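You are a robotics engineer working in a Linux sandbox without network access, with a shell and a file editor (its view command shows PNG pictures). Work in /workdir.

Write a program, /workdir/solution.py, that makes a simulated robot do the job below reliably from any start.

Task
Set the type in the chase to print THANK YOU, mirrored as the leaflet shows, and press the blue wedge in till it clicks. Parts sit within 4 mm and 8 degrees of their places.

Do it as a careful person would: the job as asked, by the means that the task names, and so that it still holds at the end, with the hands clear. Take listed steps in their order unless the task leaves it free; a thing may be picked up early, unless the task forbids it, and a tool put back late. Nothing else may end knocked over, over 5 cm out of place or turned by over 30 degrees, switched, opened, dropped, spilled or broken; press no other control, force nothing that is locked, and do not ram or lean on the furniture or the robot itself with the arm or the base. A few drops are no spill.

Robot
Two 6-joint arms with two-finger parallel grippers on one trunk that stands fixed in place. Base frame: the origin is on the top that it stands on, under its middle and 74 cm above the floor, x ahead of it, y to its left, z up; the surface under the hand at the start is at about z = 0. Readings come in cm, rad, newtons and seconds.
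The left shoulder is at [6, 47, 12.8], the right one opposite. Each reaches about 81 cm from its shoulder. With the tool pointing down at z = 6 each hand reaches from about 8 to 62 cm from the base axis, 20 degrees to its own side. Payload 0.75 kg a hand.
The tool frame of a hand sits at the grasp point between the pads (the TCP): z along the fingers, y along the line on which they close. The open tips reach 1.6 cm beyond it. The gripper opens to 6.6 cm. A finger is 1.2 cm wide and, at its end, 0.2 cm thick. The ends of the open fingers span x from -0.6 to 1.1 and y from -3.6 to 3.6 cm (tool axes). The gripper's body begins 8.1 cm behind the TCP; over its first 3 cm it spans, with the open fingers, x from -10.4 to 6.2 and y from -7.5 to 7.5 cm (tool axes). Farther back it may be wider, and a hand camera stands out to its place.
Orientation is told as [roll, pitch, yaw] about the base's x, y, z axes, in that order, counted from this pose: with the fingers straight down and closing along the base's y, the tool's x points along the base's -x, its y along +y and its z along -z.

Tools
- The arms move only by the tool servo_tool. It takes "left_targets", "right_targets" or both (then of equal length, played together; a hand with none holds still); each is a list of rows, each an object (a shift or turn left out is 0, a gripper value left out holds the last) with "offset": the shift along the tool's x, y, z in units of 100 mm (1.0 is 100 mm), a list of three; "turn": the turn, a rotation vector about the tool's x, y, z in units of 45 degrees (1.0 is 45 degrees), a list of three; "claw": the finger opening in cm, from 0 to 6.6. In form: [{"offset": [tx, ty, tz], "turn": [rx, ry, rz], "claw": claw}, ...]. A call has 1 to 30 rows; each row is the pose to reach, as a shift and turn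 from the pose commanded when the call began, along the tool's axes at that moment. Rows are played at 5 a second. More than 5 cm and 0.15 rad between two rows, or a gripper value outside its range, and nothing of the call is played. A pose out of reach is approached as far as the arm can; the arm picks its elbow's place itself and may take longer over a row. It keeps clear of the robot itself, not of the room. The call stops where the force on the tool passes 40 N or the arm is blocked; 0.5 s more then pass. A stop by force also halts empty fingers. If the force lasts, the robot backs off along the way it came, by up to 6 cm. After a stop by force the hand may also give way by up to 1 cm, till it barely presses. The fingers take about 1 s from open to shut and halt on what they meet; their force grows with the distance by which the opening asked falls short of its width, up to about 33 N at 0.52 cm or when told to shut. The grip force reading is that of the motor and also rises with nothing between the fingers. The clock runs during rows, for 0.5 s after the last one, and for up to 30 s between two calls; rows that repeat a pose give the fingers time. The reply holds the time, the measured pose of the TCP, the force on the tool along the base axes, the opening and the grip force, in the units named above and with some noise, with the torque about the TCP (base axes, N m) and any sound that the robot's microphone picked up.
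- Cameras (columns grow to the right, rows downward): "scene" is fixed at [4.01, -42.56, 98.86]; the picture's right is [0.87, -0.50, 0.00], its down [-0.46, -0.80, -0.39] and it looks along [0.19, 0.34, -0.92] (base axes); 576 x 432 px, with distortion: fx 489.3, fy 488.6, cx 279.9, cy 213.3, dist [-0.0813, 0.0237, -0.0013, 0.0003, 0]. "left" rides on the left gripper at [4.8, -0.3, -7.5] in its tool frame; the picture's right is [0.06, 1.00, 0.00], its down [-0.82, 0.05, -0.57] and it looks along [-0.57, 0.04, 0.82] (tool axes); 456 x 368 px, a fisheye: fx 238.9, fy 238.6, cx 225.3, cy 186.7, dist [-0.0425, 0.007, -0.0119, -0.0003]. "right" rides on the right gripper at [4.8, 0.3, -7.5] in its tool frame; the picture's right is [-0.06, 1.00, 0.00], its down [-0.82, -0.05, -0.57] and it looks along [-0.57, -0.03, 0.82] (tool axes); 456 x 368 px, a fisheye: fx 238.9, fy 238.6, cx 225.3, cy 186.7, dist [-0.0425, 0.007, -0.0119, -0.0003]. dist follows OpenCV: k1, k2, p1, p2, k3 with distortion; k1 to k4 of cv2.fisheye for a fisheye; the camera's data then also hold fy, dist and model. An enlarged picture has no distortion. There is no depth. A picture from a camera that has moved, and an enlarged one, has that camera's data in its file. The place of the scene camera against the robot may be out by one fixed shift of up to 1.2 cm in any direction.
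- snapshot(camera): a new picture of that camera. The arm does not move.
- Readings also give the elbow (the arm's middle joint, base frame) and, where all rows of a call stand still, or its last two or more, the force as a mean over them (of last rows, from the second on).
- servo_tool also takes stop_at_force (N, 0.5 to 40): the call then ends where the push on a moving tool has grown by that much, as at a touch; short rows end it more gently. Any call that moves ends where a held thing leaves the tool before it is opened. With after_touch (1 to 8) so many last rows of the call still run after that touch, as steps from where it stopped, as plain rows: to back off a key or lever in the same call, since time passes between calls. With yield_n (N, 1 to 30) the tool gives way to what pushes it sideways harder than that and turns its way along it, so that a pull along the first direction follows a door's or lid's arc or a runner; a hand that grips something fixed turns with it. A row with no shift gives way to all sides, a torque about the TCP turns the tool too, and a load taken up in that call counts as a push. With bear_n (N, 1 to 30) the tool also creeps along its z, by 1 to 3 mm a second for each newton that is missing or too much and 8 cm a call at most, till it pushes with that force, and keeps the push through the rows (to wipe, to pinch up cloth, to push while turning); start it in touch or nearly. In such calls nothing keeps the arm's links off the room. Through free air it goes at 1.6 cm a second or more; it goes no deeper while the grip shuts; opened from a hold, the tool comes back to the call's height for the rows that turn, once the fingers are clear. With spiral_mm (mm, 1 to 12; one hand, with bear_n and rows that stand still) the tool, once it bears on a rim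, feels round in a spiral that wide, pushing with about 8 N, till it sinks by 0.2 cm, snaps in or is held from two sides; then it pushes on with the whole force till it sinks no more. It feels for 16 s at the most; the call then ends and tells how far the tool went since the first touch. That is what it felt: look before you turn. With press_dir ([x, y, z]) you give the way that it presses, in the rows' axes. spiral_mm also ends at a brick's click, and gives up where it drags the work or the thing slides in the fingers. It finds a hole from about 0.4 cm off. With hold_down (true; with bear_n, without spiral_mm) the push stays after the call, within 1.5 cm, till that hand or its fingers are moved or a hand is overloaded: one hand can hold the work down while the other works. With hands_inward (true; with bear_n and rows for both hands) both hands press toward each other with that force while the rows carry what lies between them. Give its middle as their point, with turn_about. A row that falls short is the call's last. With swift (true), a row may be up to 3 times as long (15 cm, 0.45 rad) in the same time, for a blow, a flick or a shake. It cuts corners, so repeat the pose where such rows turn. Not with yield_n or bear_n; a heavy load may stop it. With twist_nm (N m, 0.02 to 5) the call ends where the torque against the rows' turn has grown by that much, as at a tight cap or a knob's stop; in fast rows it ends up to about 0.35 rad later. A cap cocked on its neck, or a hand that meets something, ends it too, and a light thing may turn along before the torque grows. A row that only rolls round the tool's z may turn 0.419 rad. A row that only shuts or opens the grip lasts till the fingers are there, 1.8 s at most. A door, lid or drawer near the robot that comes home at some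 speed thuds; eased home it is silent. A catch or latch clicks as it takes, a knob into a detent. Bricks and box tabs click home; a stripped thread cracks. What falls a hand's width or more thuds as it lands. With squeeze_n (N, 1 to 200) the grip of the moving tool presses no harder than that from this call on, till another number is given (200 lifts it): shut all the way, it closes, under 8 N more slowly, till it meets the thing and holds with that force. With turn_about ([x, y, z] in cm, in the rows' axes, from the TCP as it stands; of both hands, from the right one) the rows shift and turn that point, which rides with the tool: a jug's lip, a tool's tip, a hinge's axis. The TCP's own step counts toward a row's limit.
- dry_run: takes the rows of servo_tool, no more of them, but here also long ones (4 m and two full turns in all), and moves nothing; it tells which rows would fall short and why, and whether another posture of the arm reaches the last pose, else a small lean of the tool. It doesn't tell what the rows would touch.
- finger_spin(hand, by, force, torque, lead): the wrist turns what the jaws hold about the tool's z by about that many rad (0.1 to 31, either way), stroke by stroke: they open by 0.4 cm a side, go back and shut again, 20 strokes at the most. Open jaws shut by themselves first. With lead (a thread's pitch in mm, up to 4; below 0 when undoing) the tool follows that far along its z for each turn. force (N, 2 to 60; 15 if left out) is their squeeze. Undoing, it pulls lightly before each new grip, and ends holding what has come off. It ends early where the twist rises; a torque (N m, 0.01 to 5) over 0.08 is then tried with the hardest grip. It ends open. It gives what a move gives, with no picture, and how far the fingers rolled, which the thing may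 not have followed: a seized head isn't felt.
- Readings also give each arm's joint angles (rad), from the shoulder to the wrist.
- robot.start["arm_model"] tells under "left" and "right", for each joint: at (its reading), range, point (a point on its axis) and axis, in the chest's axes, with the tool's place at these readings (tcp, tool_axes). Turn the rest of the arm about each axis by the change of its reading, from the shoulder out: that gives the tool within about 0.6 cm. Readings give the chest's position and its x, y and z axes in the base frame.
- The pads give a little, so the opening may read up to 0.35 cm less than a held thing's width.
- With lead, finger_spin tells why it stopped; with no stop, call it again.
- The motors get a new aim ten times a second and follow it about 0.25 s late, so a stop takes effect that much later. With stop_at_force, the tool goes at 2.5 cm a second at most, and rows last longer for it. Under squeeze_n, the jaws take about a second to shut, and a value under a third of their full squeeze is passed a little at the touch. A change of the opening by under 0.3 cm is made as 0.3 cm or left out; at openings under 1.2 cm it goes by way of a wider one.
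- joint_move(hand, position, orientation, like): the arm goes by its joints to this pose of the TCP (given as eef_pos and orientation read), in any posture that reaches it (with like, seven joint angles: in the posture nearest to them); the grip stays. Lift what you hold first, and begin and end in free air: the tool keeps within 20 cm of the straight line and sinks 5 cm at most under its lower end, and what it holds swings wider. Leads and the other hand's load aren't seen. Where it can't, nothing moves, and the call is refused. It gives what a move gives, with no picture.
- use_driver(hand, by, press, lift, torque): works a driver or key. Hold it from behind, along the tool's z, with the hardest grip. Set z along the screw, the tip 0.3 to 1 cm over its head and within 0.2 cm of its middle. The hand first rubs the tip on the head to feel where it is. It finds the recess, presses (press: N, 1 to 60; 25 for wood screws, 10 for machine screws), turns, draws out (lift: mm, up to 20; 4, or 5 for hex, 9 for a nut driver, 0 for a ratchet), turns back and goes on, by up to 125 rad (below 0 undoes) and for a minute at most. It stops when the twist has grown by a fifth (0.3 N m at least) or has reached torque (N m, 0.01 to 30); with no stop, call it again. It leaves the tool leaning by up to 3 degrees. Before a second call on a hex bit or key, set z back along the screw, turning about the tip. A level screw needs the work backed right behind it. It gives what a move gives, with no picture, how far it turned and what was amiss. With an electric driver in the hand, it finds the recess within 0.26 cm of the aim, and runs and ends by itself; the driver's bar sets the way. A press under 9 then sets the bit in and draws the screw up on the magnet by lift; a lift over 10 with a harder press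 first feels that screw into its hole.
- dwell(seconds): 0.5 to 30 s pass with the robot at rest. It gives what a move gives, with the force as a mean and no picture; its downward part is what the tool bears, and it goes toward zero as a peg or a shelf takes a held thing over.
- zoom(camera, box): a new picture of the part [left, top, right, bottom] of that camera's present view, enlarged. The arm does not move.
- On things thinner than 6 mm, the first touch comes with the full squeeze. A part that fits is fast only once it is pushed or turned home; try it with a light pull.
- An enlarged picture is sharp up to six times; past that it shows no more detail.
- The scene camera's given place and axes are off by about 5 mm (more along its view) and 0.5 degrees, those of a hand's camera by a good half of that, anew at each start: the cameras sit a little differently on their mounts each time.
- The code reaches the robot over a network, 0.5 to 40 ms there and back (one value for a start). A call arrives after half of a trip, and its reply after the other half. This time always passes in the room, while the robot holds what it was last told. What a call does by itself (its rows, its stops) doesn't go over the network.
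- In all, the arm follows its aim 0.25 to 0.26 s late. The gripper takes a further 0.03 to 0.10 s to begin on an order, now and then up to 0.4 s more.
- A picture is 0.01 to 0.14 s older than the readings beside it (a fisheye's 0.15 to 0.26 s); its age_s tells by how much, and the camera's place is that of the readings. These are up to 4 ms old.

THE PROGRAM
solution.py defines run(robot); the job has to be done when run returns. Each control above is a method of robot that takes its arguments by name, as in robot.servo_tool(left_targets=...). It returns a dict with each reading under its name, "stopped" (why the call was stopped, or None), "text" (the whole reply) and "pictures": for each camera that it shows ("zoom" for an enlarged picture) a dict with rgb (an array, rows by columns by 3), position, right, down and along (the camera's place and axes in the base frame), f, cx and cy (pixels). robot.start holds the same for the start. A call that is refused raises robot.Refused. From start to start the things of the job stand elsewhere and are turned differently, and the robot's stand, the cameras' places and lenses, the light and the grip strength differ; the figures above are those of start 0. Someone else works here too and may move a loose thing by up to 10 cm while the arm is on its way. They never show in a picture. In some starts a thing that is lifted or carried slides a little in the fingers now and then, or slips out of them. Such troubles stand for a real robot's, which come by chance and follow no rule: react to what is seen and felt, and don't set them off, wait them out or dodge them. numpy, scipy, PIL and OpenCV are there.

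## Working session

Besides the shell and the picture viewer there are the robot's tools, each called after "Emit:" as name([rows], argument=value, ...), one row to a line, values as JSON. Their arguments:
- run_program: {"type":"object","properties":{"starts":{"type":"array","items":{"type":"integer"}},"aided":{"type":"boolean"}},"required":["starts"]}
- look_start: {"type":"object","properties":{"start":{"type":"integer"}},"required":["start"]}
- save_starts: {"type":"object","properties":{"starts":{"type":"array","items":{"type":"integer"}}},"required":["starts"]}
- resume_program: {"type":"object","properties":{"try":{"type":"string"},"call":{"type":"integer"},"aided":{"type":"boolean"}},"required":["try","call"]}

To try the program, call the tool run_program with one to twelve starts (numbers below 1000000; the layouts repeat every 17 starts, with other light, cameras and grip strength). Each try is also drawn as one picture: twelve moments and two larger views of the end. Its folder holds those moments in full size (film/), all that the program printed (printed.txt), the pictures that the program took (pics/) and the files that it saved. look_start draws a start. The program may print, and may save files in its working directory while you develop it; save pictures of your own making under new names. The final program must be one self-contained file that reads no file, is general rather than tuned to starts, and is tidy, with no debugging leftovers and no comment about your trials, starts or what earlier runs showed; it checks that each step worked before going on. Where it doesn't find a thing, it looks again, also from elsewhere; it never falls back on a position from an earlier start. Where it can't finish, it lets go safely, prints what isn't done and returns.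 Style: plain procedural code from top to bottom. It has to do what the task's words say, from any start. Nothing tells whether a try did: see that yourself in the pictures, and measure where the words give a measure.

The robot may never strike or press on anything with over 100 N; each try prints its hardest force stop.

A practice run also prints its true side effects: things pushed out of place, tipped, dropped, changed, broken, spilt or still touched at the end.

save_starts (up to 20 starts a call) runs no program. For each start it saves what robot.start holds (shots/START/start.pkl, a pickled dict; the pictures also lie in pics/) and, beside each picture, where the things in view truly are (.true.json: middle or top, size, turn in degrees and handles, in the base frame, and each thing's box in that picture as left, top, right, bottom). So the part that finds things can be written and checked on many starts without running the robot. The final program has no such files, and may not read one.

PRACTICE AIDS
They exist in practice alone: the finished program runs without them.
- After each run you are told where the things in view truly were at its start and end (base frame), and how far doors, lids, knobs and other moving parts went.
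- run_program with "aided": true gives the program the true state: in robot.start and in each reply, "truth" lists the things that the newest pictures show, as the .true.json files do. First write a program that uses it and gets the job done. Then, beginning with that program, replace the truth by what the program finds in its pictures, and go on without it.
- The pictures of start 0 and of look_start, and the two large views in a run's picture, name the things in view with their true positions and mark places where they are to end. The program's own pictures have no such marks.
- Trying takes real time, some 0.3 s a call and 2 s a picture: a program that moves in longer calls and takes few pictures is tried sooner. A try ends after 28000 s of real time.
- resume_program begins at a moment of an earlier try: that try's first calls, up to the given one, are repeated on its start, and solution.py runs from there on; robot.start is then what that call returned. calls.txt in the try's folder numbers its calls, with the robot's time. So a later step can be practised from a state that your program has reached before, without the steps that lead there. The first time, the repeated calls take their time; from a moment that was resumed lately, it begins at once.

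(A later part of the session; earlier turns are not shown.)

View /workdir/tmp/a.png

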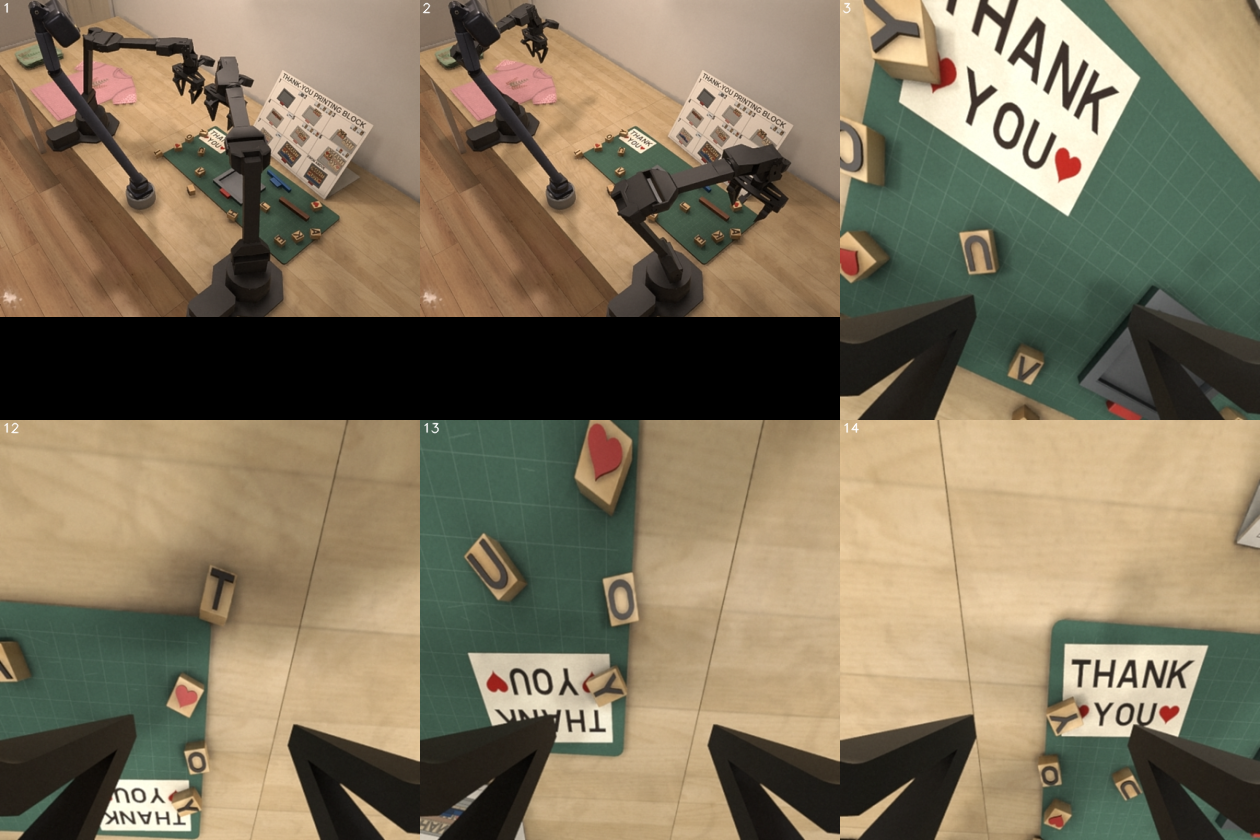

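```bash
cd /workdir; ls; cat build.sh; wc -l src/*.py solution.py; ls runs | tail -30; free -m; nproc
```

```text
build.sh
exp
pics
runs
shots
solution.py
src
start0
tmp
#!/bin/bash
# usage: build.sh [checkpoint.pkl]   (debug build)
cd /workdir
cat src/a_geom.py src/a2_parts.py src/b_motion.py src/c_pictures.py src/d_ways.py src/e*.py src/f*.py src/g*.py src/h*.py src/dbg.py src/main.py > tmp/lib.py
cp tmp/lib.py solution.py
if [ -n "$1" ]; then echo "RESUME = '/workdir/$1'" >> solution.py; else echo "RESUME = None" >> solution.py; fi
python3 -c "import ast;ast.parse(open('/workdir/solution.py').read())"
    67 src/a2_parts.py
    80 src/a_geom.py
   252 src/b_motion.py
   148 src/c_pictures.py
   115 src/d_ways.py
    67 src/dbg.py
   207 src/e1_match.py
   295 src/e2_find.py
   208 src/f_survey.py
   165 src/g_plan.py
   273 src/h_work.py
    67 src/main.py
  1945 solution.py
  3889 total
011_start26
011_start29
011_start30
011_start31
011_start33
012_start0
013_start0
014_start0
015_start0
016_start0
016_start1
017_start2
017_start3
017_start4
017_start5
017_start6
017_start7
017_start8
017_start9
018_start10
018_start11
018_start12
018_start13
018_start14
018_start15
018_start16
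018_start3
018_start4
018_start5
018_start7
               total        used        free      shared  buff/cache   available
Mem:            3984         346        3550          13         316        3637
Swap:              0           0           0
2
```

```bash
cd /workdir; cat src/a_geom.py src/a2_parts.py src/b_motion.py
```

```text
"""Set THANK YOU in the chase, mirrored as the leaflet shows, and lock it with the wedge.

Lengths are in cm, angles in rad, poses are 4 x 4 matrices. The world frame has the table
at z = 0 and its x and y along the lines of the mat, whose grid also calibrates the arms.
"""
from itertools import product
from types import SimpleNamespace

import cv2
import numpy as np
from numpy.linalg import inv, norm
from scipy.spatial import cKDTree
from scipy.spatial.transform import Rotation

X, Y, Z = np.eye(3)
DOWN = np.diag([-1.0, 1.0, -1.0])      # tool axes with the fingers straight down


class Trouble(Exception):
    """A step did not work out."""


# ---------------------------------------------------------------- geometry

def rot(vector):
    return cv2.Rodrigues(np.asarray(vector, float))[0]


def rotvec(matrix):
    return Rotation.from_matrix(matrix).as_rotvec()


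def pose(rotation=np.eye(3), position=(0, 0, 0)):
    result = np.eye(4)
    result[:3, :3], result[:3, 3] = rotation, position
    return result


def shift(x=0.0, y=0.0, z=0.0):
    return pose(position=(x, y, z))


def turn(vector, about=(0, 0, 0)):
    rotation = rot(vector)
    return pose(rotation, about - rotation @ about)


def apply(frame, points):
    return np.asarray(points, float) @ frame[:3, :3].T + frame[:3, 3]


def nudge(frame, change):
    """Turn a pose about its origin and shift it, both along the outer axes."""
    return pose(rot(change[:3]) @ frame[:3, :3], frame[:3, 3] + change[3:6])


def difference(goal, frame):
    """The change that nudges frame into goal."""
    return np.r_[rotvec(goal[:3, :3] @ frame[:3, :3].T), goal[:3, 3] - frame[:3, 3]]


def heading(frame):
    return np.arctan2(frame[1, 0] - frame[0, 1], frame[0, 0] + frame[1, 1])


def lean(frame):
    return np.arccos(np.clip(frame[2, 2], -1, 1))


def wrap(value, period=2 * np.pi):
    return (value + period / 2) % period - period / 2


def box(centre, size):
    return np.array(centre, float), np.array(size, float) / 2


def corners(solid):
    return solid[0] + solid[1] * np.array(list(product((-1, 1), repeat=3)))



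# ---------------------------------------------------------------- the things

# A part's frame lies in the middle of its foot: x along the row, y toward the letter's top.
MAT_SIZE, MAT_TOP, GRID = np.array([28.0, 64.0]), 0.8, 2.0
WIDTH = {"T": 2.2, "H": 2.3, "A": 2.5, "N": 2.4, "K": 2.4, "Y": 2.5, "O": 2.2, "U": 2.2, "heart": 2.45,
         "L": 2.0, "E": 2.0, "V": 2.6, "blank": 2.35}
KINDS = [kind for kind in WIDTH if kind != "blank"]    # a blank is a block whose letter has not been seen
LENGTH, SHOULDER, FACE = 3.0, 2.12, 2.3    # a block's length, and the height of its wood and its letter
POCKET = np.array([12.0, 9.4])
FLOOR, WALL = 0.3, 1.2                     # the chase's floor over the mat, and its walls over the floor
RIM = np.array([14.8, 12.2])
LEAFLET_WIDTH, LEAFLET_LEAN = 42, 0.47

SOLIDS = {kind: [box((0, 0, SHOULDER / 2), (width, LENGTH, SHOULDER))] for kind, width in WIDTH.items()}
SOLIDS["bar"] = [box((0, 0, 0.8), (11.8, 1.6, 1.6))]
SOLIDS["wedge"] = [box((0, 0, 0.9), (11.8, 1.6, 0.6)), box((0, 0, 0.3), (11.8, 1.0, 0.6)), box((0, 0, 2.2), (4.4, 1.0, 2.0))]
SOLIDS["chase"] = [box((0, 0, -FLOOR / 2), (*RIM, FLOOR)), box((0, -6.8, 0.45), (4.2, 1.4, 1.5))] + [
    box(np.r_[side * (RIM + POCKET) / 4, WALL / 2], np.r_[np.where(side, (RIM - POCKET) / 2, RIM), WALL])
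    for side in np.array([(1, 0), (-1, 0), (0, 1), (0, -1)])]
SOLIDS["mat"] = [box((0, 0, MAT_TOP / 2), (*MAT_SIZE, MAT_TOP))]
SOLIDS["leaflet"] = [box((0, 5, 15), (LEAFLET_WIDTH + 0.6, 10, 30))]
SOLIDS["trunk"] = [box((0, 0, 50), (9, 9, 100))]
SOLIDS["stand"] = [box((0, 0, 1), (18, 18, 2)), box((0, 0, 8), (12, 12, 16))]


def make_thing(kind, place, score=0.0):
    return SimpleNamespace(kind=kind, pose=place, score=score, ink=0.0, seated=False, staged=False)


def middle(thing):
    return apply(thing.pose, SOLIDS[thing.kind][0][0])


def solids_of(things):
    """The boxes of these things, as inverse poses and half sizes."""
    pairs = [(inv(thing.pose @ shift(*centre)), half) for thing in things for centre, half in SOLIDS[thing.kind]]
    return np.reshape([pair[0] for pair in pairs], (-1, 4, 4)), np.reshape([pair[1] for pair in pairs], (-1, 3))


def gaps(points, solids):
    """Each point's distance from the nearest box, below zero inside."""
    frames, halves = solids
    beyond = np.abs(points @ frames[:, :3, :3].transpose(0, 2, 1) + frames[:, None, :3, 3]) - halves[:, None]
    return (norm(np.maximum(beyond, 0), axis=2) + np.minimum(beyond.max(axis=2), 0)).min(axis=0)


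def skin(solid, pitch):
    """Points all over a box."""
    centre, half = solid
    points = np.array(list(product(*[np.linspace(-1, 1, int(2 * size / pitch) + 2) for size in half])))
    return centre + half * points[np.abs(points).max(axis=1) == 1]


TIP = 1.6                                  # how far the fingertips reach beyond the tool's point
PAD = 0.25                                 # and how far their middle lies from it along x
OPEN = 6.6
FINGER = np.array([(PAD + x * (0.6 + 0.25 * up), y * (0.15 + 0.25 * up), TIP - up)
                   for up in (0, 0.3, 0.6, 1, 1.5, 2, 3, 4, 5, 7) for x in (-1, -0.5, 0, 0.5, 1) for y in (0, 1)])
HAND = np.vstack([skin(solid, 1.5) for solid in (
    box((0, 0, -9), (4.6, 15, 6)), box((4.5, 0, -9), (3.4, 3, 4.6)),
    box((-7, 0, -12.4), (6.8, 4.4, 4.2)), box((0, 0, -18), (7, 7, 12)))])


def fingers(opening):
    return [(FINGER + Y * opening / 2) * (1, side, 1) for side in (-1, 1)]

# ---------------------------------------------------------------- the arms

JOINTS = [0, 1, 3, 4, 5, 6]            # the third entry of the readings is no joint
# How far a joint's aim has to lead it when it turns up and when it turns down.
LEAD = np.array([[3, 0, 1, 3, 3, 4], [-3, -30, -16, -2, -3, -5]]) * 1e-3
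SHOULDER_LEAD = np.array([7, 21]) * 1e-3    # its change with the shoulder's load


def make_arm(start, name):
    model = start["arm_model"][name]
    chest = pose(Rotation.from_matrix(np.array(start["chest axes"]).T).as_matrix(), start["chest position"])
    axes = np.array(model["axis"])[JOINTS] @ chest[:3, :3].T
    tool = pose(Rotation.from_matrix(np.array(model["tool_axes"]).T).as_matrix(), model["tcp"])
    arm = SimpleNamespace(
        name=name, zero=np.array(model["at"])[JOINTS], limits=np.array(model["range"])[JOINTS],
        points=apply(chest, np.array(model["point"])[JOINTS]), axes=axes / norm(axes, axis=1)[:, None],
        tool=chest @ tool, errors=np.zeros(17), fixes=[], lead=LEAD.copy(),
        aim=None, adrift=True, held=None, parked=False, calibrated=False, cast=np.zeros(2))
    read_arm(arm, start)
    arm.mount = inv(arm.reading) @ camera_pose(start["pictures"][name])
    return arm


def read_arm(arm, reply):
    rotation = Rotation.from_euler("xyz", reply[arm.name + "_orientation"]).as_matrix() @ DOWN
    arm.reading = pose(rotation, reply[arm.name + "_eef_pos"])
    angles = np.array(reply[arm.name + "_joint angles"])[JOINTS]
    exact = solve_joints(arm, arm.reading, angles)
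    arm.q = angles if exact is None else exact
    arm.opening = reply[arm.name + "_gripper_width"]
    arm.force = np.array(reply[arm.name + "_ft_force"])


def chain(arm, q):
    """The tool's pose as the motors reckon it, and its Jacobian (turn, then shift)."""
    rotation, origin = np.eye(3), np.zeros(3)
    points, axes = np.empty((6, 3)), np.empty((6, 3))
    for i in range(6):
        points[i], axes[i] = rotation @ arm.points[i] + origin, rotation @ arm.axes[i]
        rotation = rotation @ rot(arm.axes[i] * (q[i] - arm.zero[i]))
        origin = points[i] - rotation @ arm.points[i]
    tool = pose(rotation, origin) @ arm.tool
    return tool, np.vstack([axes.T, np.cross(axes, tool[:3, 3] - points).T])


def solve_joints(arm, goal, q):
    for _ in range(25):
        tool, jacobian = chain(arm, q)
        step = np.linalg.lstsq(jacobian, difference(goal, tool), rcond=1e-6)[0]
        size = np.abs(step).max()
        q = q + step * min(1, 0.4 / max(size, 1e-9))
        if size < 1e-4:
            return q
    return None


def loads(arm, q):
    """The lever of the hand's weight on each joint, in forearm lengths."""
    tool, jacobian = chain(arm, q)
    return (jacobian[5] + np.cross(jacobian[:3].T, -10 * tool[:3, 2])[:, 2]) / 30


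def joint_errors(arm, q, errors):
    return errors[:6] + np.r_[0, errors[6:8], 0, errors[8], 0] * loads(arm, q)


def tool_pose(arm, q=None, errors=None):
    """The true pose of the tool, with the joints' zero errors and sag and the arm's place allowed for."""
    q = arm.q if q is None else q
    errors = arm.errors if errors is None else errors
    return shift(*errors[15:]) @ chain(arm, q + joint_errors(arm, q, errors))[0]


def lens(arm, errors=None):
    """The true pose of the hand's camera on the tool."""
    errors = arm.errors if errors is None else errors
    return pose(rot(errors[9:12]), errors[12:15]) @ arm.mount


def posture(arm, goal, near=None):
    """Joint readings at which the tool truly has this pose, or None if it is out of reach."""
    errors = arm.errors
    goal = shift(*-errors[15:]) @ goal
    wrist = apply(goal, inv(arm.tool)[:3] @ np.r_[arm.points[4], 1]) - arm.points[1]
    if norm(wrist) > norm(np.diff(arm.points[[1, 2, 4]], axis=0), axis=1).sum() - 1.5:
        return None
    q = near
    if near is None:
        known = arm.points[4] - arm.points[1]
        swing = wrap(np.arctan2(wrist[1], wrist[0]) - np.arctan2(known[1], known[0])) * np.sign(arm.axes[0, 2])
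        q = np.array([arm.zero[0] + swing, 0.2, 1.6, 0, 1.3, 0])
        q[5] = heading(inv(chain(arm, q)[0]) @ goal) * np.sign(arm.axes[5] @ arm.tool[:3, 2])
    q = solve_joints(arm, goal, q)
    if q is None:
        return None
    if near is None:
        q[5] = wrap(q[5])
    q = q - joint_errors(arm, q, errors)
    inside = (q > arm.limits[:, 0] + 0.06).all() and (q < arm.limits[:, 1] - 0.06).all()
    return q if inside and q[4] > 0.3 and abs(q[3]) < 1.7 else None


def calibrate(arm, whole=False):
    """Fit the arm's errors to its camera's fixes on the grid, which repeats across the mat."""
    spread = np.r_[[0.04] * 6, [0.01] * 3, [0.005] * 3, [0.25] * 3, 50, 50]
    fixes = arm.fixes[-50:]

    def misses(errors):
        return np.array([difference(seen, tool_pose(arm, q, errors) @ lens(arm, errors)) for q, seen in fixes])

    for stage in ("level", "place") if whole else ("place",):
        noise = np.array([0.003] * 3 + ([1e3] * 2 if stage == "level" else [0.06] * 2) + [0.06])
        if stage == "place" and whole:
            phase = np.exp(2j * np.pi * misses(arm.errors)[:, 3:5] / GRID).sum(axis=0)
            arm.errors[15:] += np.angle(phase) * GRID / (2 * np.pi)
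        for soft in (8, 4, 2, 2) if whole else (2,):
            miss = misses(arm.errors)
            slopes = np.stack([(miss - misses(arm.errors + 1e-5 * unit)) / 1e-5 / noise for unit in np.eye(17)], axis=2)
            miss[:, 3:5] = wrap(miss[:, 3:5], GRID)
            miss /= noise
            weight = 1 / (1 + (miss ** 2).mean(axis=1) / soft ** 2)
            normal = np.einsum("n,nij,nik->jk", weight, slopes, slopes) + np.diag(spread ** -2.0)
            pull = np.einsum("n,nij,ni->j", weight, slopes, miss) - arm.errors / spread ** 2
            arm.errors = arm.errors + np.linalg.solve(normal, pull)


def take_reply(job, reply):
    for arm in job.arms:
        read_arm(arm, reply)
    job.clicks += any(sound in reply["text"].partition("heard")[2] for sound in ("snap", "click"))
    dbg_reply(job, reply)  # dbg
    return reply


def anchor(job, arm):
    """Tell the arm to be where it is, so that its commanded pose is known."""
    angles = Rotation.from_matrix(arm.reading[:3, :3] @ DOWN).as_euler("xyz")
    aim = arm.q.copy()
    take_reply(job, job.robot.joint_move(hand=arm.name, position=arm.reading[:3, 3].tolist(),
                                         orientation=angles.tolist()))
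    arm.aim, arm.adrift = aim, False


def rows_for(arm, aims):
    back = inv(chain(arm, arm.aim)[0])
    rows, last = [], np.zeros(3)
    for q in aims:
        step = back @ chain(arm, q)[0]
        short = rotvec(step[:3, :3])
        last = min(short, short * (1 - 2 * np.pi / max(norm(short), 1e-9)), key=lambda vector: norm(vector - last))
        rows.append({"offset": (step[:3, 3] / 10).tolist(), "turn": (last / (np.pi / 4)).tolist()})
    return rows


def play(job, arm, aims, claw=None, **options):
    """Send joint aims as servo rows. Returns False if the arm was stopped on the way."""
    fine = []
    for before, after in zip([arm.aim] + aims, aims):
        change = np.abs(chain(arm, before)[1] @ (after - before))
        count = int(max(norm(change[:3]) / 0.135, norm(change[3:]) / 4.3)) + 1
        fine += list(np.linspace(before, after, count + 1)[1:])
    for first in range(0, len(fine), 22):
        part = fine[first:first + 22]
        rows = rows_for(arm, part)
        if claw is not None:
            rows = [dict(row, claw=float(claw)) for row in rows]
        reply = take_reply(job, job.robot.servo_tool(**{arm.name + "_targets": rows}, **options))
        arm.aim = part[-1]
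        if reply["stopped"] or "out of reach" in reply["text"]:
            arm.aim, arm.adrift = arm.q.copy(), True
            return False
    return True


def lead_of(arm, q):
    lead = arm.lead.copy()
    lead[:, 1] += SHOULDER_LEAD * (loads(arm, q)[1] + 1)
    return lead


def follow(job, arm, path, hold=0, learn=True, **options):
    """Run through these postures, each joint's aim leading it by as much as its friction asks."""
    if arm.adrift and tool_pose(arm)[2, 3] > 6.5:
        anchor(job, arm)
    aims, here, ahead = [], arm.q, arm.aim - arm.q
    before = arm.q, arm.aim  # dbg
    way = np.zeros(6)
    still = np.abs(path - here).max(axis=0) < 1.2e-3
    for q in np.where(still, here, path):
        moving = np.abs(q - here) > 2e-4
        way = np.where(moving, np.sign(q - here), way)
        lead = lead_of(arm, q)
        ahead = np.where(way > 0, lead[0], np.where(way < 0, lead[1], ahead))
        if not aims:
            aims.append(here + ahead)
        aims.append(q + ahead)
        here = q
    done = play(job, arm, aims + [aims[-1]] * hold, **options)
    DBG['notes'].append(dict(arm=arm.name, before=before, aim=arm.aim, goal=here, q=arm.q, way=way, done=done, learn=learn, hold=hold, options=options, held=arm.held and arm.held.kind, adrift=arm.adrift, aims=np.array(aims), force=arm.force, clock=job.clock))  # dbg
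    if done and learn:
        behind = np.clip(here - arm.q, -0.005, 0.005)
        arm.lead += 0.6 * behind * np.array([way > 0, way < 0])
        arm.lead = np.clip(arm.lead, LEAD - 0.015, LEAD + 0.015)
    return done


def line(arm, goals, step=1.0, near=None):
    """Postures along straight ways through these poses of the tool, slowing down at each."""
    path = [arm.q if near is None else near]
    start = tool_pose(arm, path[0])
    for goal in goals:
        change = difference(goal, start)
        count = int(np.ceil(max(norm(change[3:]) / step, norm(change[:3]) / (0.08 * min(1, 2 * step)), 1e-6)))
        for share in np.r_[np.arange(1, count), count - 0.3, count] / count:
            path.append(posture(arm, nudge(start, change * share), path[-1]))
            if path[-1] is None:
                raise Trouble("the %s arm does not reach" % arm.name)
        start = goal
    return path[1:]


def glide(job, arm, *goals, step=1.0, **options):
    return follow(job, arm, line(arm, goals, step), **options)


def miss_of(arm, goal):
    """How far the fingertips' neighbourhood is from where goal would have it."""
    change = difference(goal, tool_pose(arm))
    return norm(change[3:]) + 3 * norm(change[:3])


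def settle(job, arm, goal, within=0.06, tries=4, **options):
    """Go to a pose in free air and correct until the readings agree with it."""
    for _ in range(tries):
        if not glide(job, arm, goal, hold=1, **options):
            raise Trouble("the %s arm was stopped" % arm.name)
        if miss_of(arm, goal) < within:
            break


def set_claw(job, arm, claw, rows=3, **options):
    return play(job, arm, [arm.aim] * rows, claw=claw, **options)


def sweep(start, goal, slow=1.0):
    """Postures from start to goal by the joints, easing in and out."""
    size = np.abs((goal - start) * [1.6, 1.4, 1.2, 1, 1, 1]).max() * slow
    count = int(np.ceil(size / 0.13)) + 3
    speed = np.minimum(1, np.minimum(np.arange(1, count + 1), np.arange(count, 0, -1)) ** 1.5 / 4)
    return [start + (goal - start) * share for share in np.cumsum(speed) / speed.sum()]
```

```bash
cd /workdir; cat src/c_pictures.py src/d_ways.py src/e1_match.py
```

```text
# ---------------------------------------------------------------- pictures

WIDE = [95, 0, 355, 200]                   # the part of a hand camera's view ahead of the fingers
MAT_TINT = np.array([-0.32, -0.135])       # tints are log(red / green) and log(blue / green)


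def camera_pose(raw):
    axes = np.c_[raw["right"], raw["down"], raw["along"]]
    return pose(Rotation.from_matrix(axes).as_matrix(), raw["position"])


def make_picture(raw, place):
    shades = np.log(cv2.GaussianBlur(raw["rgb"].astype("f4"), (0, 0), 0.8) + 10)
    valid = np.zeros(shades.shape[:2], "u1")
    valid[2:-2, 2:-2] = 1
    return SimpleNamespace(pose=place, f=raw["f"], centre=np.array([raw["cx"], raw["cy"]]),
                           shades=shades, valid=valid, cast=np.zeros(2))


def tint(shades):
    return shades[..., ::2] - shades[..., 1:2]


def is_green(shades):
    colour = tint(shades)
    return (colour[..., 0] < -0.15) & (colour[..., 1] < 0.05)


def cast_of(shades, share):
    """A camera's colour cast, the greenest share of these shades being the mat's."""
    colour = tint(shades)
    return np.median(colour[colour[:, 0] <= np.quantile(colour[:, 0], share)], axis=0) - MAT_TINT


def recast(pic, cast):
    pic.shades[..., ::2] -= (cast - pic.cast).astype("f4")
    pic.cast = cast


def project(pic, points):
    local = (points - pic.pose[:3, 3]) @ pic.pose[:3, :3]
    return local[..., :2] / np.maximum(local[..., 2:], 1e-3) * pic.f + pic.centre


def rays(pic, pixels):
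    flat = (pixels - pic.centre) / pic.f
    return np.concatenate([flat, np.ones_like(flat[..., :1])], axis=-1)


def sample(image, pixels):
    flat = np.ascontiguousarray(pixels, "f4").reshape(-1, 2)
    rows = np.zeros((len(flat) // 500 + 1, 500, 2), "f4")
    rows.reshape(-1, 2)[:len(flat)] = flat
    values = cv2.remap(image, rows, None, cv2.INTER_LINEAR).reshape((-1,) + image.shape[2:])
    return values[:len(flat)].reshape(pixels.shape[:-1] + image.shape[2:])


def lattice(centre, half, pitch, level):
    """Level points round a centre, x down the rows and y along them."""
    xs, ys = [np.arange(-int(size / pitch), int(size / pitch) + 1) * pitch for size in half]
    return np.stack(np.broadcast_arrays(centre[0] + xs[:, None], centre[1] + ys, level), axis=-1)


def from_above(pic, points):
    pixels = project(pic, points)
    return sample(pic.shades, pixels), sample(pic.valid, pixels) > 0


def grid_marks(pic):
    """Pixels on the mat's lines, and the lines' directions there."""
    green = is_green(cv2.GaussianBlur(pic.shades, (0, 0), 1.3)).astype("u1")
    green = cv2.erode(cv2.morphologyEx(green, cv2.MORPH_CLOSE, np.ones((3, 3))) * pic.valid, np.ones((9, 9)))
    gy, gx = np.gradient(cv2.GaussianBlur(pic.shades.mean(axis=2), (0, 0), 1.1))
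    (gxy, gxx), gyy = np.gradient(gx), np.gradient(gy, axis=0)
    ridge = np.hypot((gxx - gyy) / 2, gxy) - (gxx + gyy) / 2
    angle = np.arctan2(-2 * gxy, gyy - gxx) / 2
    across = np.dstack([np.cos(angle), np.sin(angle)])
    step = (gx * across[..., 0] + gy * across[..., 1]) / np.maximum(ridge, 1e-9)
    rows, columns = np.nonzero((green > 0) & (np.abs(step) < 0.55) & (ridge > 0))
    best = np.argsort(-ridge[rows, columns])[:int(0.5 * green.sum() * pic.pose[2, 3] / pic.f)]
    rows, columns = rows[best], columns[best]
    across = across[rows, columns]
    return np.c_[columns, rows] + step[rows, columns, None] * across, across[:, ::-1] * (-1, 1)


def fix_on_grid(pic, origin, rough):
    """The camera's pose from the mat's grid, or None. A rough pose is searched round first."""
    def hits(place, sights):
        along = sights @ place[:3, :3].T
        return place[:2, 3] - origin + along[:, :2] * (MAT_TOP - place[2, 3]) / along[:, 2:]

    pixels, directions = grid_marks(pic)
    place, height = pic.pose, pic.pose[2, 3] - MAT_TOP
    sights = rays(pic, pixels)
    run = np.abs(hits(place, rays(pic, pixels + directions)) - hits(place, sights))
    down = -sights @ place[2, :3] / norm(sights, axis=1)
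    keep = (down > 0.55) & (run.min(axis=1) < 0.45 * run.max(axis=1))
    sights, down, axis = sights[keep], down[keep], run[keep].argmin(axis=1)
    if min(axis.sum(), len(axis) - axis.sum()) < 120:
        return None
    if rough:
        some = slice(0, None, len(axis) // 500 + 1)
        turns = np.array(list(product(np.arange(-0.12, 0.121, 0.02), repeat=3)))
        along = (sights[some] @ (Rotation.from_rotvec(turns).as_matrix() @ place[:3, :3]).transpose(0, 2, 1))
        phase = (-np.where(axis[some], along[..., 1], along[..., 0]) / along[..., 2] * 2 * np.pi / GRID).astype("f4")
        lifts = np.arange(-2.1, 2.11, 0.3, dtype="f4")
        groups = np.eye(2, dtype="f4")[axis[some]]
        waves = np.array([np.cos(phase * up) @ groups + 1j * (np.sin(phase * up) @ groups)
                          for up in lifts + np.float32(height)])
        i, k = np.unravel_index(np.abs(waves).sum(axis=2).argmax(), waves.shape[:2])
        slide = wrap(origin - place[:2, 3] - np.angle(waves[i, k]) * GRID / (2 * np.pi), GRID)
        place = nudge(place, np.r_[turns[k], slide, lifts[i]])
    index = np.arange(len(axis)), axis
    for tolerance in (0.5, 0.35, 0.2, 0.15, 0.1, 0.08, 0.06, 0.06):
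        now = hits(place, sights)[index]
        slopes = np.stack([(hits(nudge(place, 1e-5 * unit), sights)[index] - now) / 1e-5 for unit in np.eye(6)], axis=1)
        miss = wrap(now, GRID)
        weight = np.clip(1 - (miss * down / tolerance) ** 2, 0, 1) ** 2 * down ** 2
        normal = slopes.T @ (slopes * weight[:, None]) + 1e-6 * np.eye(6)
        place = nudge(place, -np.linalg.solve(normal, slopes.T @ (weight * miss)))
    doubt = 0.02 * np.sqrt(np.diag(inv(normal))[:3].sum())
    pic.grid = (np.mean(np.abs(miss) < 0.06), doubt, len(miss))  # dbg
    return place if np.mean(np.abs(miss) < 0.06) > 0.6 and doubt < 0.002 else None


def take_picture(job, arm, window=WIDE):
    """A picture from an arm's camera, placed by the arm and, where it shows enough, by the grid."""
    reply = job.robot.zoom(camera=arm.name, box=window)
    raw = reply["pictures"]["zoom"]
    if 'truth' in reply: job.truth = reply['truth']  # dbg
    q = solve_joints(arm, camera_pose(raw) @ inv(arm.mount), arm.q)
    pic = make_picture(raw, tool_pose(arm, q) @ lens(arm))
    pic.q = q
    for finger in fingers(arm.opening - 0.2) + fingers(arm.opening + 0.3):
        outline = project(pic, apply(pic.pose @ inv(lens(arm)), finger[finger[:, 2] > -4] + 0.1 * Z))
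        cv2.fillConvexPoly(pic.valid, cv2.convexHull(np.clip(outline, -5e3, 5e3).astype("i4")), 0)
    recast(pic, arm.cast if arm.calibrated else cast_of(pic.shades[pic.valid > 0], 0.3))
    seen = fix_on_grid(pic, job.mat.pose[:2, 3], rough=not arm.calibrated)
    pic.seen = seen  # dbg
    dbg_pic(job, arm, pic, raw)  # dbg
    if seen is not None:
        arm.fixes.append((q, seen))
        if arm.calibrated:
            calibrate(arm)
            pic.pose = tool_pose(arm, q) @ lens(arm)
    return pic


# ---------------------------------------------------------------- ways through the room

def obstacles(job, *ignored):
    return solids_of([thing for thing in job.fixtures + job.things if all(thing is not other for other in ignored)])


def room(points, tool, solids):
    """The least distance of these points of the tool from the boxes and the table."""
    points = apply(tool, points)
    return min(gaps(points, solids).min(), points[:, 2].min())


def free_room(arm, tool, solids):
    ends = fingers(arm.opening)
    if arm.held:
        ends += [apply(arm.grip, skin(solid, 1.5)) for solid in SOLIDS[arm.held.kind]]
    return room(np.vstack(ends + [HAND]), tool, solids)


def plan_way(job, arm, goal):
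    """Postures that lead to the posture goal clear of everything, or None."""
    solids = obstacles(job, arm.held)
    ends = tool_pose(arm), tool_pose(arm, goal)
    margin = min([1.2] + [free_room(arm, end, solids) - 0.1 for end in ends])

    def leg(start, end):
        path = [] if start is end else sweep(start, end, 1.4 if arm.held else 1)
        return path if all(free_room(arm, tool_pose(arm, q), solids) > margin for q in path) else None

    def stops(q, tool):
        """The posture itself, and others that are raised and drawn toward the mat's middle line."""
        yield 0, q
        for rise, draw in ((3, 0), (6, 0.3), (3, 0.8), (10, 0.8), (6, 1.3)):
            stop = posture(arm, shift(draw * (job.mat.pose[0, 3] - tool[0, 3]), 0, rise) @ tool, q)
            if stop is not None and leg(q, stop):
                yield rise + 8 * draw, stop

    direct = leg(arm.q, goal)
    if direct is not None:
        return direct
    for (_, first), (_, last) in sorted(product(stops(arm.q, ends[0]), stops(goal, ends[1])), key=lambda pair: pair[0][0] + pair[1][0]):
        legs = leg(first, last), leg(arm.q, first), leg(last, goal)
        if None not in legs:
            return legs[1] + legs[0] + legs[2]
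    return None


def allowed(job, arm, path):
    """Whether the robot itself lets the arm run through these postures."""
    rows = rows_for(arm, path[::-1][::len(path) // 28 + 1][::-1])
    text = job.robot.dry_run(**{arm.name + "_targets": rows})["text"]
    if "fall short" in text: say(job, "dry run", text[text.find("("):][:100])  # dbg
    return "fall short" not in text


def park(job, arm):
    if not arm.parked:
        aside = arm.points[1] * (1, 1, 0) + (20, 7 * np.sign(arm.points[1, 1]), 24)
        path = plan_way(job, arm, posture(arm, pose(DOWN, aside)))
        if path is None or not follow(job, arm, path):
            raise Trouble("the %s arm cannot get out of the way" % arm.name)
        arm.parked = True


def travel(job, arm, goal, beyond=()):
    """Go to a posture, the other arm standing aside. False if it, or those beyond it, cannot be had."""
    for other in job.arms:
        if other is not arm:
            park(job, other)
    path = plan_way(job, arm, goal)
    if path is None or not allowed(job, arm, path + list(beyond)):
        return False
    arm.parked = False
    if not follow(job, arm, path, hold=1):
        raise Trouble("the %s arm was stopped on its way" % arm.name)
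    return True


def effort(arm, q):
    return np.abs((q - arm.q) * [1.6, 1.4, 1.2, 1, 1, 0.6]).max() + 2 * arm.parked


def window_on(arm, point, radius):
    """The part of the fisheye picture that shows a ball round a point."""
    local = apply(inv(tool_pose(arm) @ lens(arm)), point)
    off_axis = np.arctan2(norm(local[:2]), local[2])
    half = min(110, 240 * radius / norm(local))
    centre = np.clip((226, 186) + 236 * off_axis * local[:2] / norm(local[:2]), half, (456 - half, 368 - half))
    return np.round(np.r_[centre - half, centre + half]).astype(int).tolist()


def look(job, target, distance, slant=(0, 0), radius=None, arms=None, spin=None):
    """Aim a hand camera down at a point, its sight slanted so much along x and y, and take a picture."""
    solids = obstacles(job)
    for stretch in (0, 0.25, 0.5, 0.8):
        options = []
        for arm, yaw, ahead in product(arms or job.arms, np.arange(12) * np.pi / 6, (0.03, 0.3) if radius else (0.03,)):
            outward = target[:2] - arm.points[1, :2]
            sight = np.r_[slant + stretch * outward / norm(outward) * np.sign(norm(outward) - 30), -1]
            sight /= norm(sight)
            rotation = rot(Z * yaw) @ DOWN
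            own = rotation @ (-np.sin(ahead), 0, np.cos(ahead))
            rotation = rot(np.cross(own, sight) / np.sinc(np.arccos(min(1, own @ sight)) / np.pi)) @ rotation
            tool = pose(rotation, target - distance * sight - rotation @ arm.mount[:3, 3])
            q = posture(arm, tool)
            if q is not None and free_room(arm, tool, solids) > (1.5 if arm.calibrated else 3):
                wish = 0 if spin is None else 3 * abs(wrap(yaw - spin))
                options.append((effort(arm, q) + wish + 2 * np.arccos(min(1, -rotation[2, 2])), arm, q))
        for _, arm, q in sorted(options, key=lambda option: option[0])[:4]:
            if travel(job, arm, q):
                return take_picture(job, arm, window_on(arm, target, radius) if radius else WIDE)
    say(job, "no view of", target, slant)  # dbg
    return None


# ---------------------------------------------------------------- matching things to pictures

def arc(x, y, radius, first, last):
    return [(x + radius * np.cos(a), y + radius * np.sin(a)) for a in np.radians(np.linspace(first, last, 12))]


def glyph(kind):
    """The ink on a block, mirrored as type is, at 50 pixels to the cm."""
    a = WIDTH[kind] / 2 - 0.25
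    b = a - 0.21
    strokes = {
        "T": [[(-2, 1.04), (2, 1.04)], [(0, 1), (0, -2)]],
        "H": [[(-b, 2), (-b, -2)], [(b, 2), (b, -2)], [(-b, 0), (b, 0)]],
        "A": [[(-b - 0.1, -1.6), (0, 1.45), (b + 0.1, -1.6)], [(-0.5, -0.45), (0.5, -0.45)]],
        "N": [[(-b, 2), (-b, -1.3), (b, 1.3), (b, -2)]],
        "K": [[(b, 2), (b, -2)], [(-b - 0.2, 1.5), (b, -0.3)], [(0.25, 0.2), (-b - 0.2, -1.5)]],
        "Y": [[(-b - 0.15, 1.5), (0, -0.1), (b + 0.15, 1.5)], [(0, -0.1), (0, -2)]],
        "O": [arc(0, 1.04 - b, b, 0, 180) + arc(0, b - 1.04, b, 180, 360) + [(b, 1.04 - b)]],
        "U": [[(-b, 2)] + arc(0, b - 1.04, b, 180, 360) + [(b, 2)]],
        "L": [[(b, 2), (b, -2)], [(-2, -1.04), (2, -1.04)]],
        "E": [[(b, 2), (b, -2)], [(-2, -1.04), (2, -1.04)], [(-2, 1.04), (2, 1.04)], [(-0.4, 0), (b, 0)]],
        "V": [[(-b - 0.1, 1.6), (0, -1.45), (b + 0.1, 1.6)]],
        "heart": [arc(0.49, 0.5, 0.53, -40, 155) + arc(-0.49, 0.5, 0.53, 25, 220) + [(0, -1.02)]]}[kind]
    ink = np.zeros((201, 201), "u1")
    strokes = [np.round(np.array(stroke) * 50 + 100).astype("i4") for stroke in strokes]
    if kind == "heart":
        cv2.fillPoly(ink, strokes, 1)
    else:
        cv2.polylines(ink, strokes, False, 1, 20)
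        reach = np.abs(np.arange(-100, 101) / 50)
        ink *= (reach <= a) & (reach[:, None] <= 1.25)
    return ink.astype("f4")


GLYPHS = {(kind, blur): cv2.GaussianBlur(glyph(kind), (0, 0), 50 * blur) for kind in KINDS for blur in (0.06, 0.12)}


def ink_at(kind, points, blur, sight):
    """The ink at these points of a block's face. The raised strokes look thicker along a slanting sight."""
    depths = np.array([-0.5, 0, 0.5])[:, None, None] * (FACE - SHOULDER)
    slant = sight[:2] / max(sight[2], 0.2 * norm(sight))
    return sample(GLYPHS[kind, blur], (points[:, :2] + depths * slant) * 50 + 100).max(axis=0)


def edges(solid, pitch):
    """Points along a box's edges, each with the edge's direction and the normals of its two faces."""
    centre, half = solid
    counts = np.ceil(2 * half / pitch).astype(int)
    rows = np.array([np.roll([((2 * i + 1) / count - 1, a, b), X, a * Y, b * Z], axis, axis=1)
                     for axis, count in enumerate(counts) for i, a, b in product(range(count), (-1, 1), (-1, 1))])
    rows[:, 0] = centre + half * rows[:, 0]
    return rows


def faces(solid):
    """Points on a box's faces, each with the face's normal."""
    centre, half = solid
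    rows = np.array([np.roll([(side, a, b), side * X], axis, axis=1) for axis, side in product(range(3), (-1, 1))
                     for a, b in product(*[np.linspace(-0.7, 0.7, 3 + int(size)) for size in np.roll(half, -axis)[1:]])])
    rows[:, 0] = centre + half * rows[:, 0]
    return rows


def looks_of(kind):
    """What a thing shows: edges, faces of a tint and, on type, the ink."""
    solids = SOLIDS[kind][1:2] if kind == "chase" else SOLIDS[kind]
    looks = SimpleNamespace(
        edges=np.vstack([edges((centre, half - 0.025), min(0.6, half[0] / 3.5)) for centre, half in solids]),
        paint=np.vstack([faces(solid) for solid in solids]), tint=TINTS.get(kind, TINTS["wood"]),
        face=np.zeros((0, 3)))
    if kind == "wedge":
        looks.edges = looks.edges[(np.abs(looks.edges[:, 0, 2] - 0.6) > 0.1) | (np.abs(looks.edges[:, 0, 1]) > 0.7)]
    if kind == "chase":
        pocket = edges(box((0, 0, WALL / 2 - 0.06), (*POCKET, WALL - 0.12)), 0.6)
        pocket[:, 2:] = Z
        looks.edges = np.vstack([looks.edges, pocket, edges(box((0, 0, (WALL - FLOOR) / 2), (*RIM, WALL + FLOOR)), 0.6)])
    if kind in KINDS:
        half = np.array([WIDTH[kind], LENGTH]) / 2
        margin = [((*(half - 0.13) * side, SHOULDER), Z) for side in product((-1, 0, 1), (-1, 1))]
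        looks.paint = np.vstack([looks.paint[looks.paint[:, 1, 2] < 1], margin])
        looks.face = lattice((0, 0), half - 0.06, 0.13, (SHOULDER + FACE) / 2).reshape(-1, 3)
    return looks


TINTS = {"wood": (0.15, -0.28), "bar": (0.32, -0.22), "wedge": (-0.39, 0.35), "chase": (0.8, -0.08)}
LOOKS = {kind: looks_of(kind) for kind in list(WIDTH) + ["bar", "wedge", "chase"]}


def hidden(points, eye, solids):
    """Which points lie behind one of the boxes."""
    frames, halves = solids
    start = (frames[:, :3, :3] @ eye + frames[:, :3, 3])[:, None]
    along = (points - eye) @ frames[:, :3, :3].transpose(0, 2, 1) + 1e-9
    one, two = [(side * (halves[:, None] - 0.06) - start) / along for side in (-1, 1)]
    entry, leaving = np.minimum(one, two).max(axis=2), np.maximum(one, two).min(axis=2)
    return ((entry < leaving) & (entry < 1 - 0.25 / norm(along, axis=2)) & (leaving > 0)).any(axis=0)


def shades_at(pic, places, points):
    """The picture's shades at these points of a thing, for each of its poses."""
    views = (inv(pic.pose) @ places).astype("f4")
    local = points.astype("f4") @ views[:, :3, :3].transpose(0, 2, 1) + views[:, None, :3, 3]
    return sample(pic.shades, local[..., :2] / local[..., 2:] * pic.f + pic.centre.astype("f4"))


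def correlation(values, patterns):
    values, patterns = values - values.mean(axis=-1, keepdims=True), patterns - patterns.mean(axis=0)
    spread = np.sqrt((values ** 2).sum(axis=-1, keepdims=True) + 0.05 ** 2 * len(patterns))
    return values / spread @ (patterns / (norm(patterns, axis=0) + 1e-6))


def inkiness(kind, shades):
    """Hearts are redder than the wood. Letters are darker and greyer, which tells them from shadows."""
    return shades @ np.float32((1, -1, 0) if kind == "heart" else (-1, -0.5, 1))


def likeness(shades, colour):
    red, green, blue = np.moveaxis(shades, -1, 0)
    off = ((red - green - colour[0]) ** 2 + (blue - green - colour[1]) ** 2) / float(0.12 + 0.25 * norm(colour)) ** 2
    return 1 / (1 + off ** 2)


def sightings(kind, place, pics, others):
    """For each picture, the points of a thing at this pose that are not covered in it."""
    looks, others = LOOKS[kind], list(others) + [make_thing(kind, place)] * (kind in ("chase", "wedge"))
    solids = solids_of(others)
    result = []
    for pic in pics:
        def shown(points):
            points = apply(place, points)
            inside = sample(pic.valid, project(pic, points)) > 0
            return inside & ~hidden(points, pic.pose[:3, 3], solids) if others and inside.any() else inside

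        eye = apply(inv(place), pic.pose[:3, 3])
        lines, paint = [rows[shown(rows[:, 0])] for rows in (looks.edges, looks.paint)]
        across = np.cross(lines[:, 1], eye - lines[:, 0])
        facing = np.clip(2.5 * (eye[2] - FACE) / norm(eye - FACE * Z) - 0.4, 0, 1)
        face = looks.face[shown(looks.face)]
        facing *= len(face) / len(looks.face) if len(face) > 0.4 * len(looks.face) else 0
        if len(lines) > 0.15 * len(looks.edges):
            result.append(SimpleNamespace(
                pic=pic, edges=lines, across=across / norm(across, axis=1)[:, None], paint=paint, face=face,
                ink=facing and ink_at(kind, face, 0.06, eye - FACE * Z), pixel=norm(eye) / pic.f, facing=facing))
    return result


def rate(kind, places, seen, reach):
    """For each pose a score, and how well the edges, the tint and the ink are borne out."""
    colour = LOOKS[kind].tint
    edge, paint, ink = np.zeros((3, len(places)))
    length, area = np.full((2, len(places)), 1e-6)
    for view in seen:
        eyes = (inv(places) @ view.pic.pose)[:, :3, 3]

        def cosines(rows):
            return (np.einsum("nk,pjk->jnp", eyes, rows[:, 1:]) - np.einsum("pk,pjk->jp", rows[:, 0], rows[:, 1:])[:, None]) / (
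                norm(eyes[0] - rows[:, 0], axis=1))

        along, first, second = cosines(view.edges)
        weight = np.clip(np.maximum(first, second) / 0.15, 0, 1) * np.sqrt(np.clip(1 - along ** 2, 0, 1))
        one, two = [shades_at(view.pic, places, view.edges[:, 0] + side * max(reach, view.pixel) * view.across) for side in (-1, 1)]
        step = np.maximum.reduce(list(np.moveaxis(np.abs(one - two), -1, 0)))
        own = 1 if kind == "chase" else 0.4 + 0.6 * np.maximum(likeness(one, colour), likeness(two, colour))
        edge += (weight * own * step / (step + 0.15)).sum(axis=1)
        length += weight.sum(axis=1)
        weight = np.clip(cosines(view.paint)[0] - 0.1, 0, 0.5)
        paint += (weight * likeness(shades_at(view.pic, places, view.paint[:, 0]), colour)).sum(axis=1)
        area += weight.sum(axis=1)
        if view.facing:
            ink += view.facing * correlation(inkiness(kind, shades_at(view.pic, places, view.face)), view.ink)
    facing = sum(view.facing for view in seen)
    ink /= max(facing, 1e-3)
    gain = (edge - 0.3 * length) / (0.4 * max(1, sum(len(view.edges) for view in seen)))
    return gain + 0.3 * paint / area + min(1, facing) * (ink - 0.4), edge / length, paint / area, ink


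def match(kind, place, pics, spread, others=()):
    """The thing at the pose near place that explains the pictures best. spread: its doubt in turn and shift."""
    random = np.random.default_rng(0)
    hub = shift(*SOLIDS[kind][0][0])
    spread = np.array(spread, float)
    mean, scatter = np.zeros(6), np.eye(6)

    def poses(samples):
        places = np.tile(place @ hub, (len(samples), 1, 1))
        places[:, :3, :3] = Rotation.from_rotvec(samples[:, :3] * spread[:3]).as_matrix() @ places[:, :3, :3]
        places[:, :3, 3] += samples[:, 3:] * spread[3:]
        return places @ inv(hub)

    coarse = max(0.06, 0.6 * spread[3:].max(), 0.4 * norm(SOLIDS[kind][0][1]) * spread[:3].max())
    for i, reach in enumerate(np.geomspace(coarse, 0.035, 16)):
        if i % 5 == 0:
            seen = sightings(kind, poses(mean[None])[0], pics, others)
        samples = mean + random.normal(size=(100, 6)) @ np.linalg.cholesky(scatter).T
        best = samples[np.argsort(0.003 * (samples ** 2).sum(axis=1) - rate(kind, poses(samples), seen, reach)[0])[:14]]
        scatter = 0.35 * scatter + 0.65 * (best - mean).T @ (best - mean) / len(best) + 1e-5 * np.eye(6)
        mean = best.mean(axis=0)
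    return judge(kind, poses(mean[None])[0], pics, others)


def judge(kind, place, pics, others=()):
    thing, seen = make_thing(kind, place), sightings(kind, place, pics, others)
    thing.score, thing.edge, thing.paint, thing.ink = [value[0] for value in rate(kind, place[None], seen, 0.07)]
    thing.facing, thing.views = sum(view.facing for view in seen), len(seen)
    return thing
```

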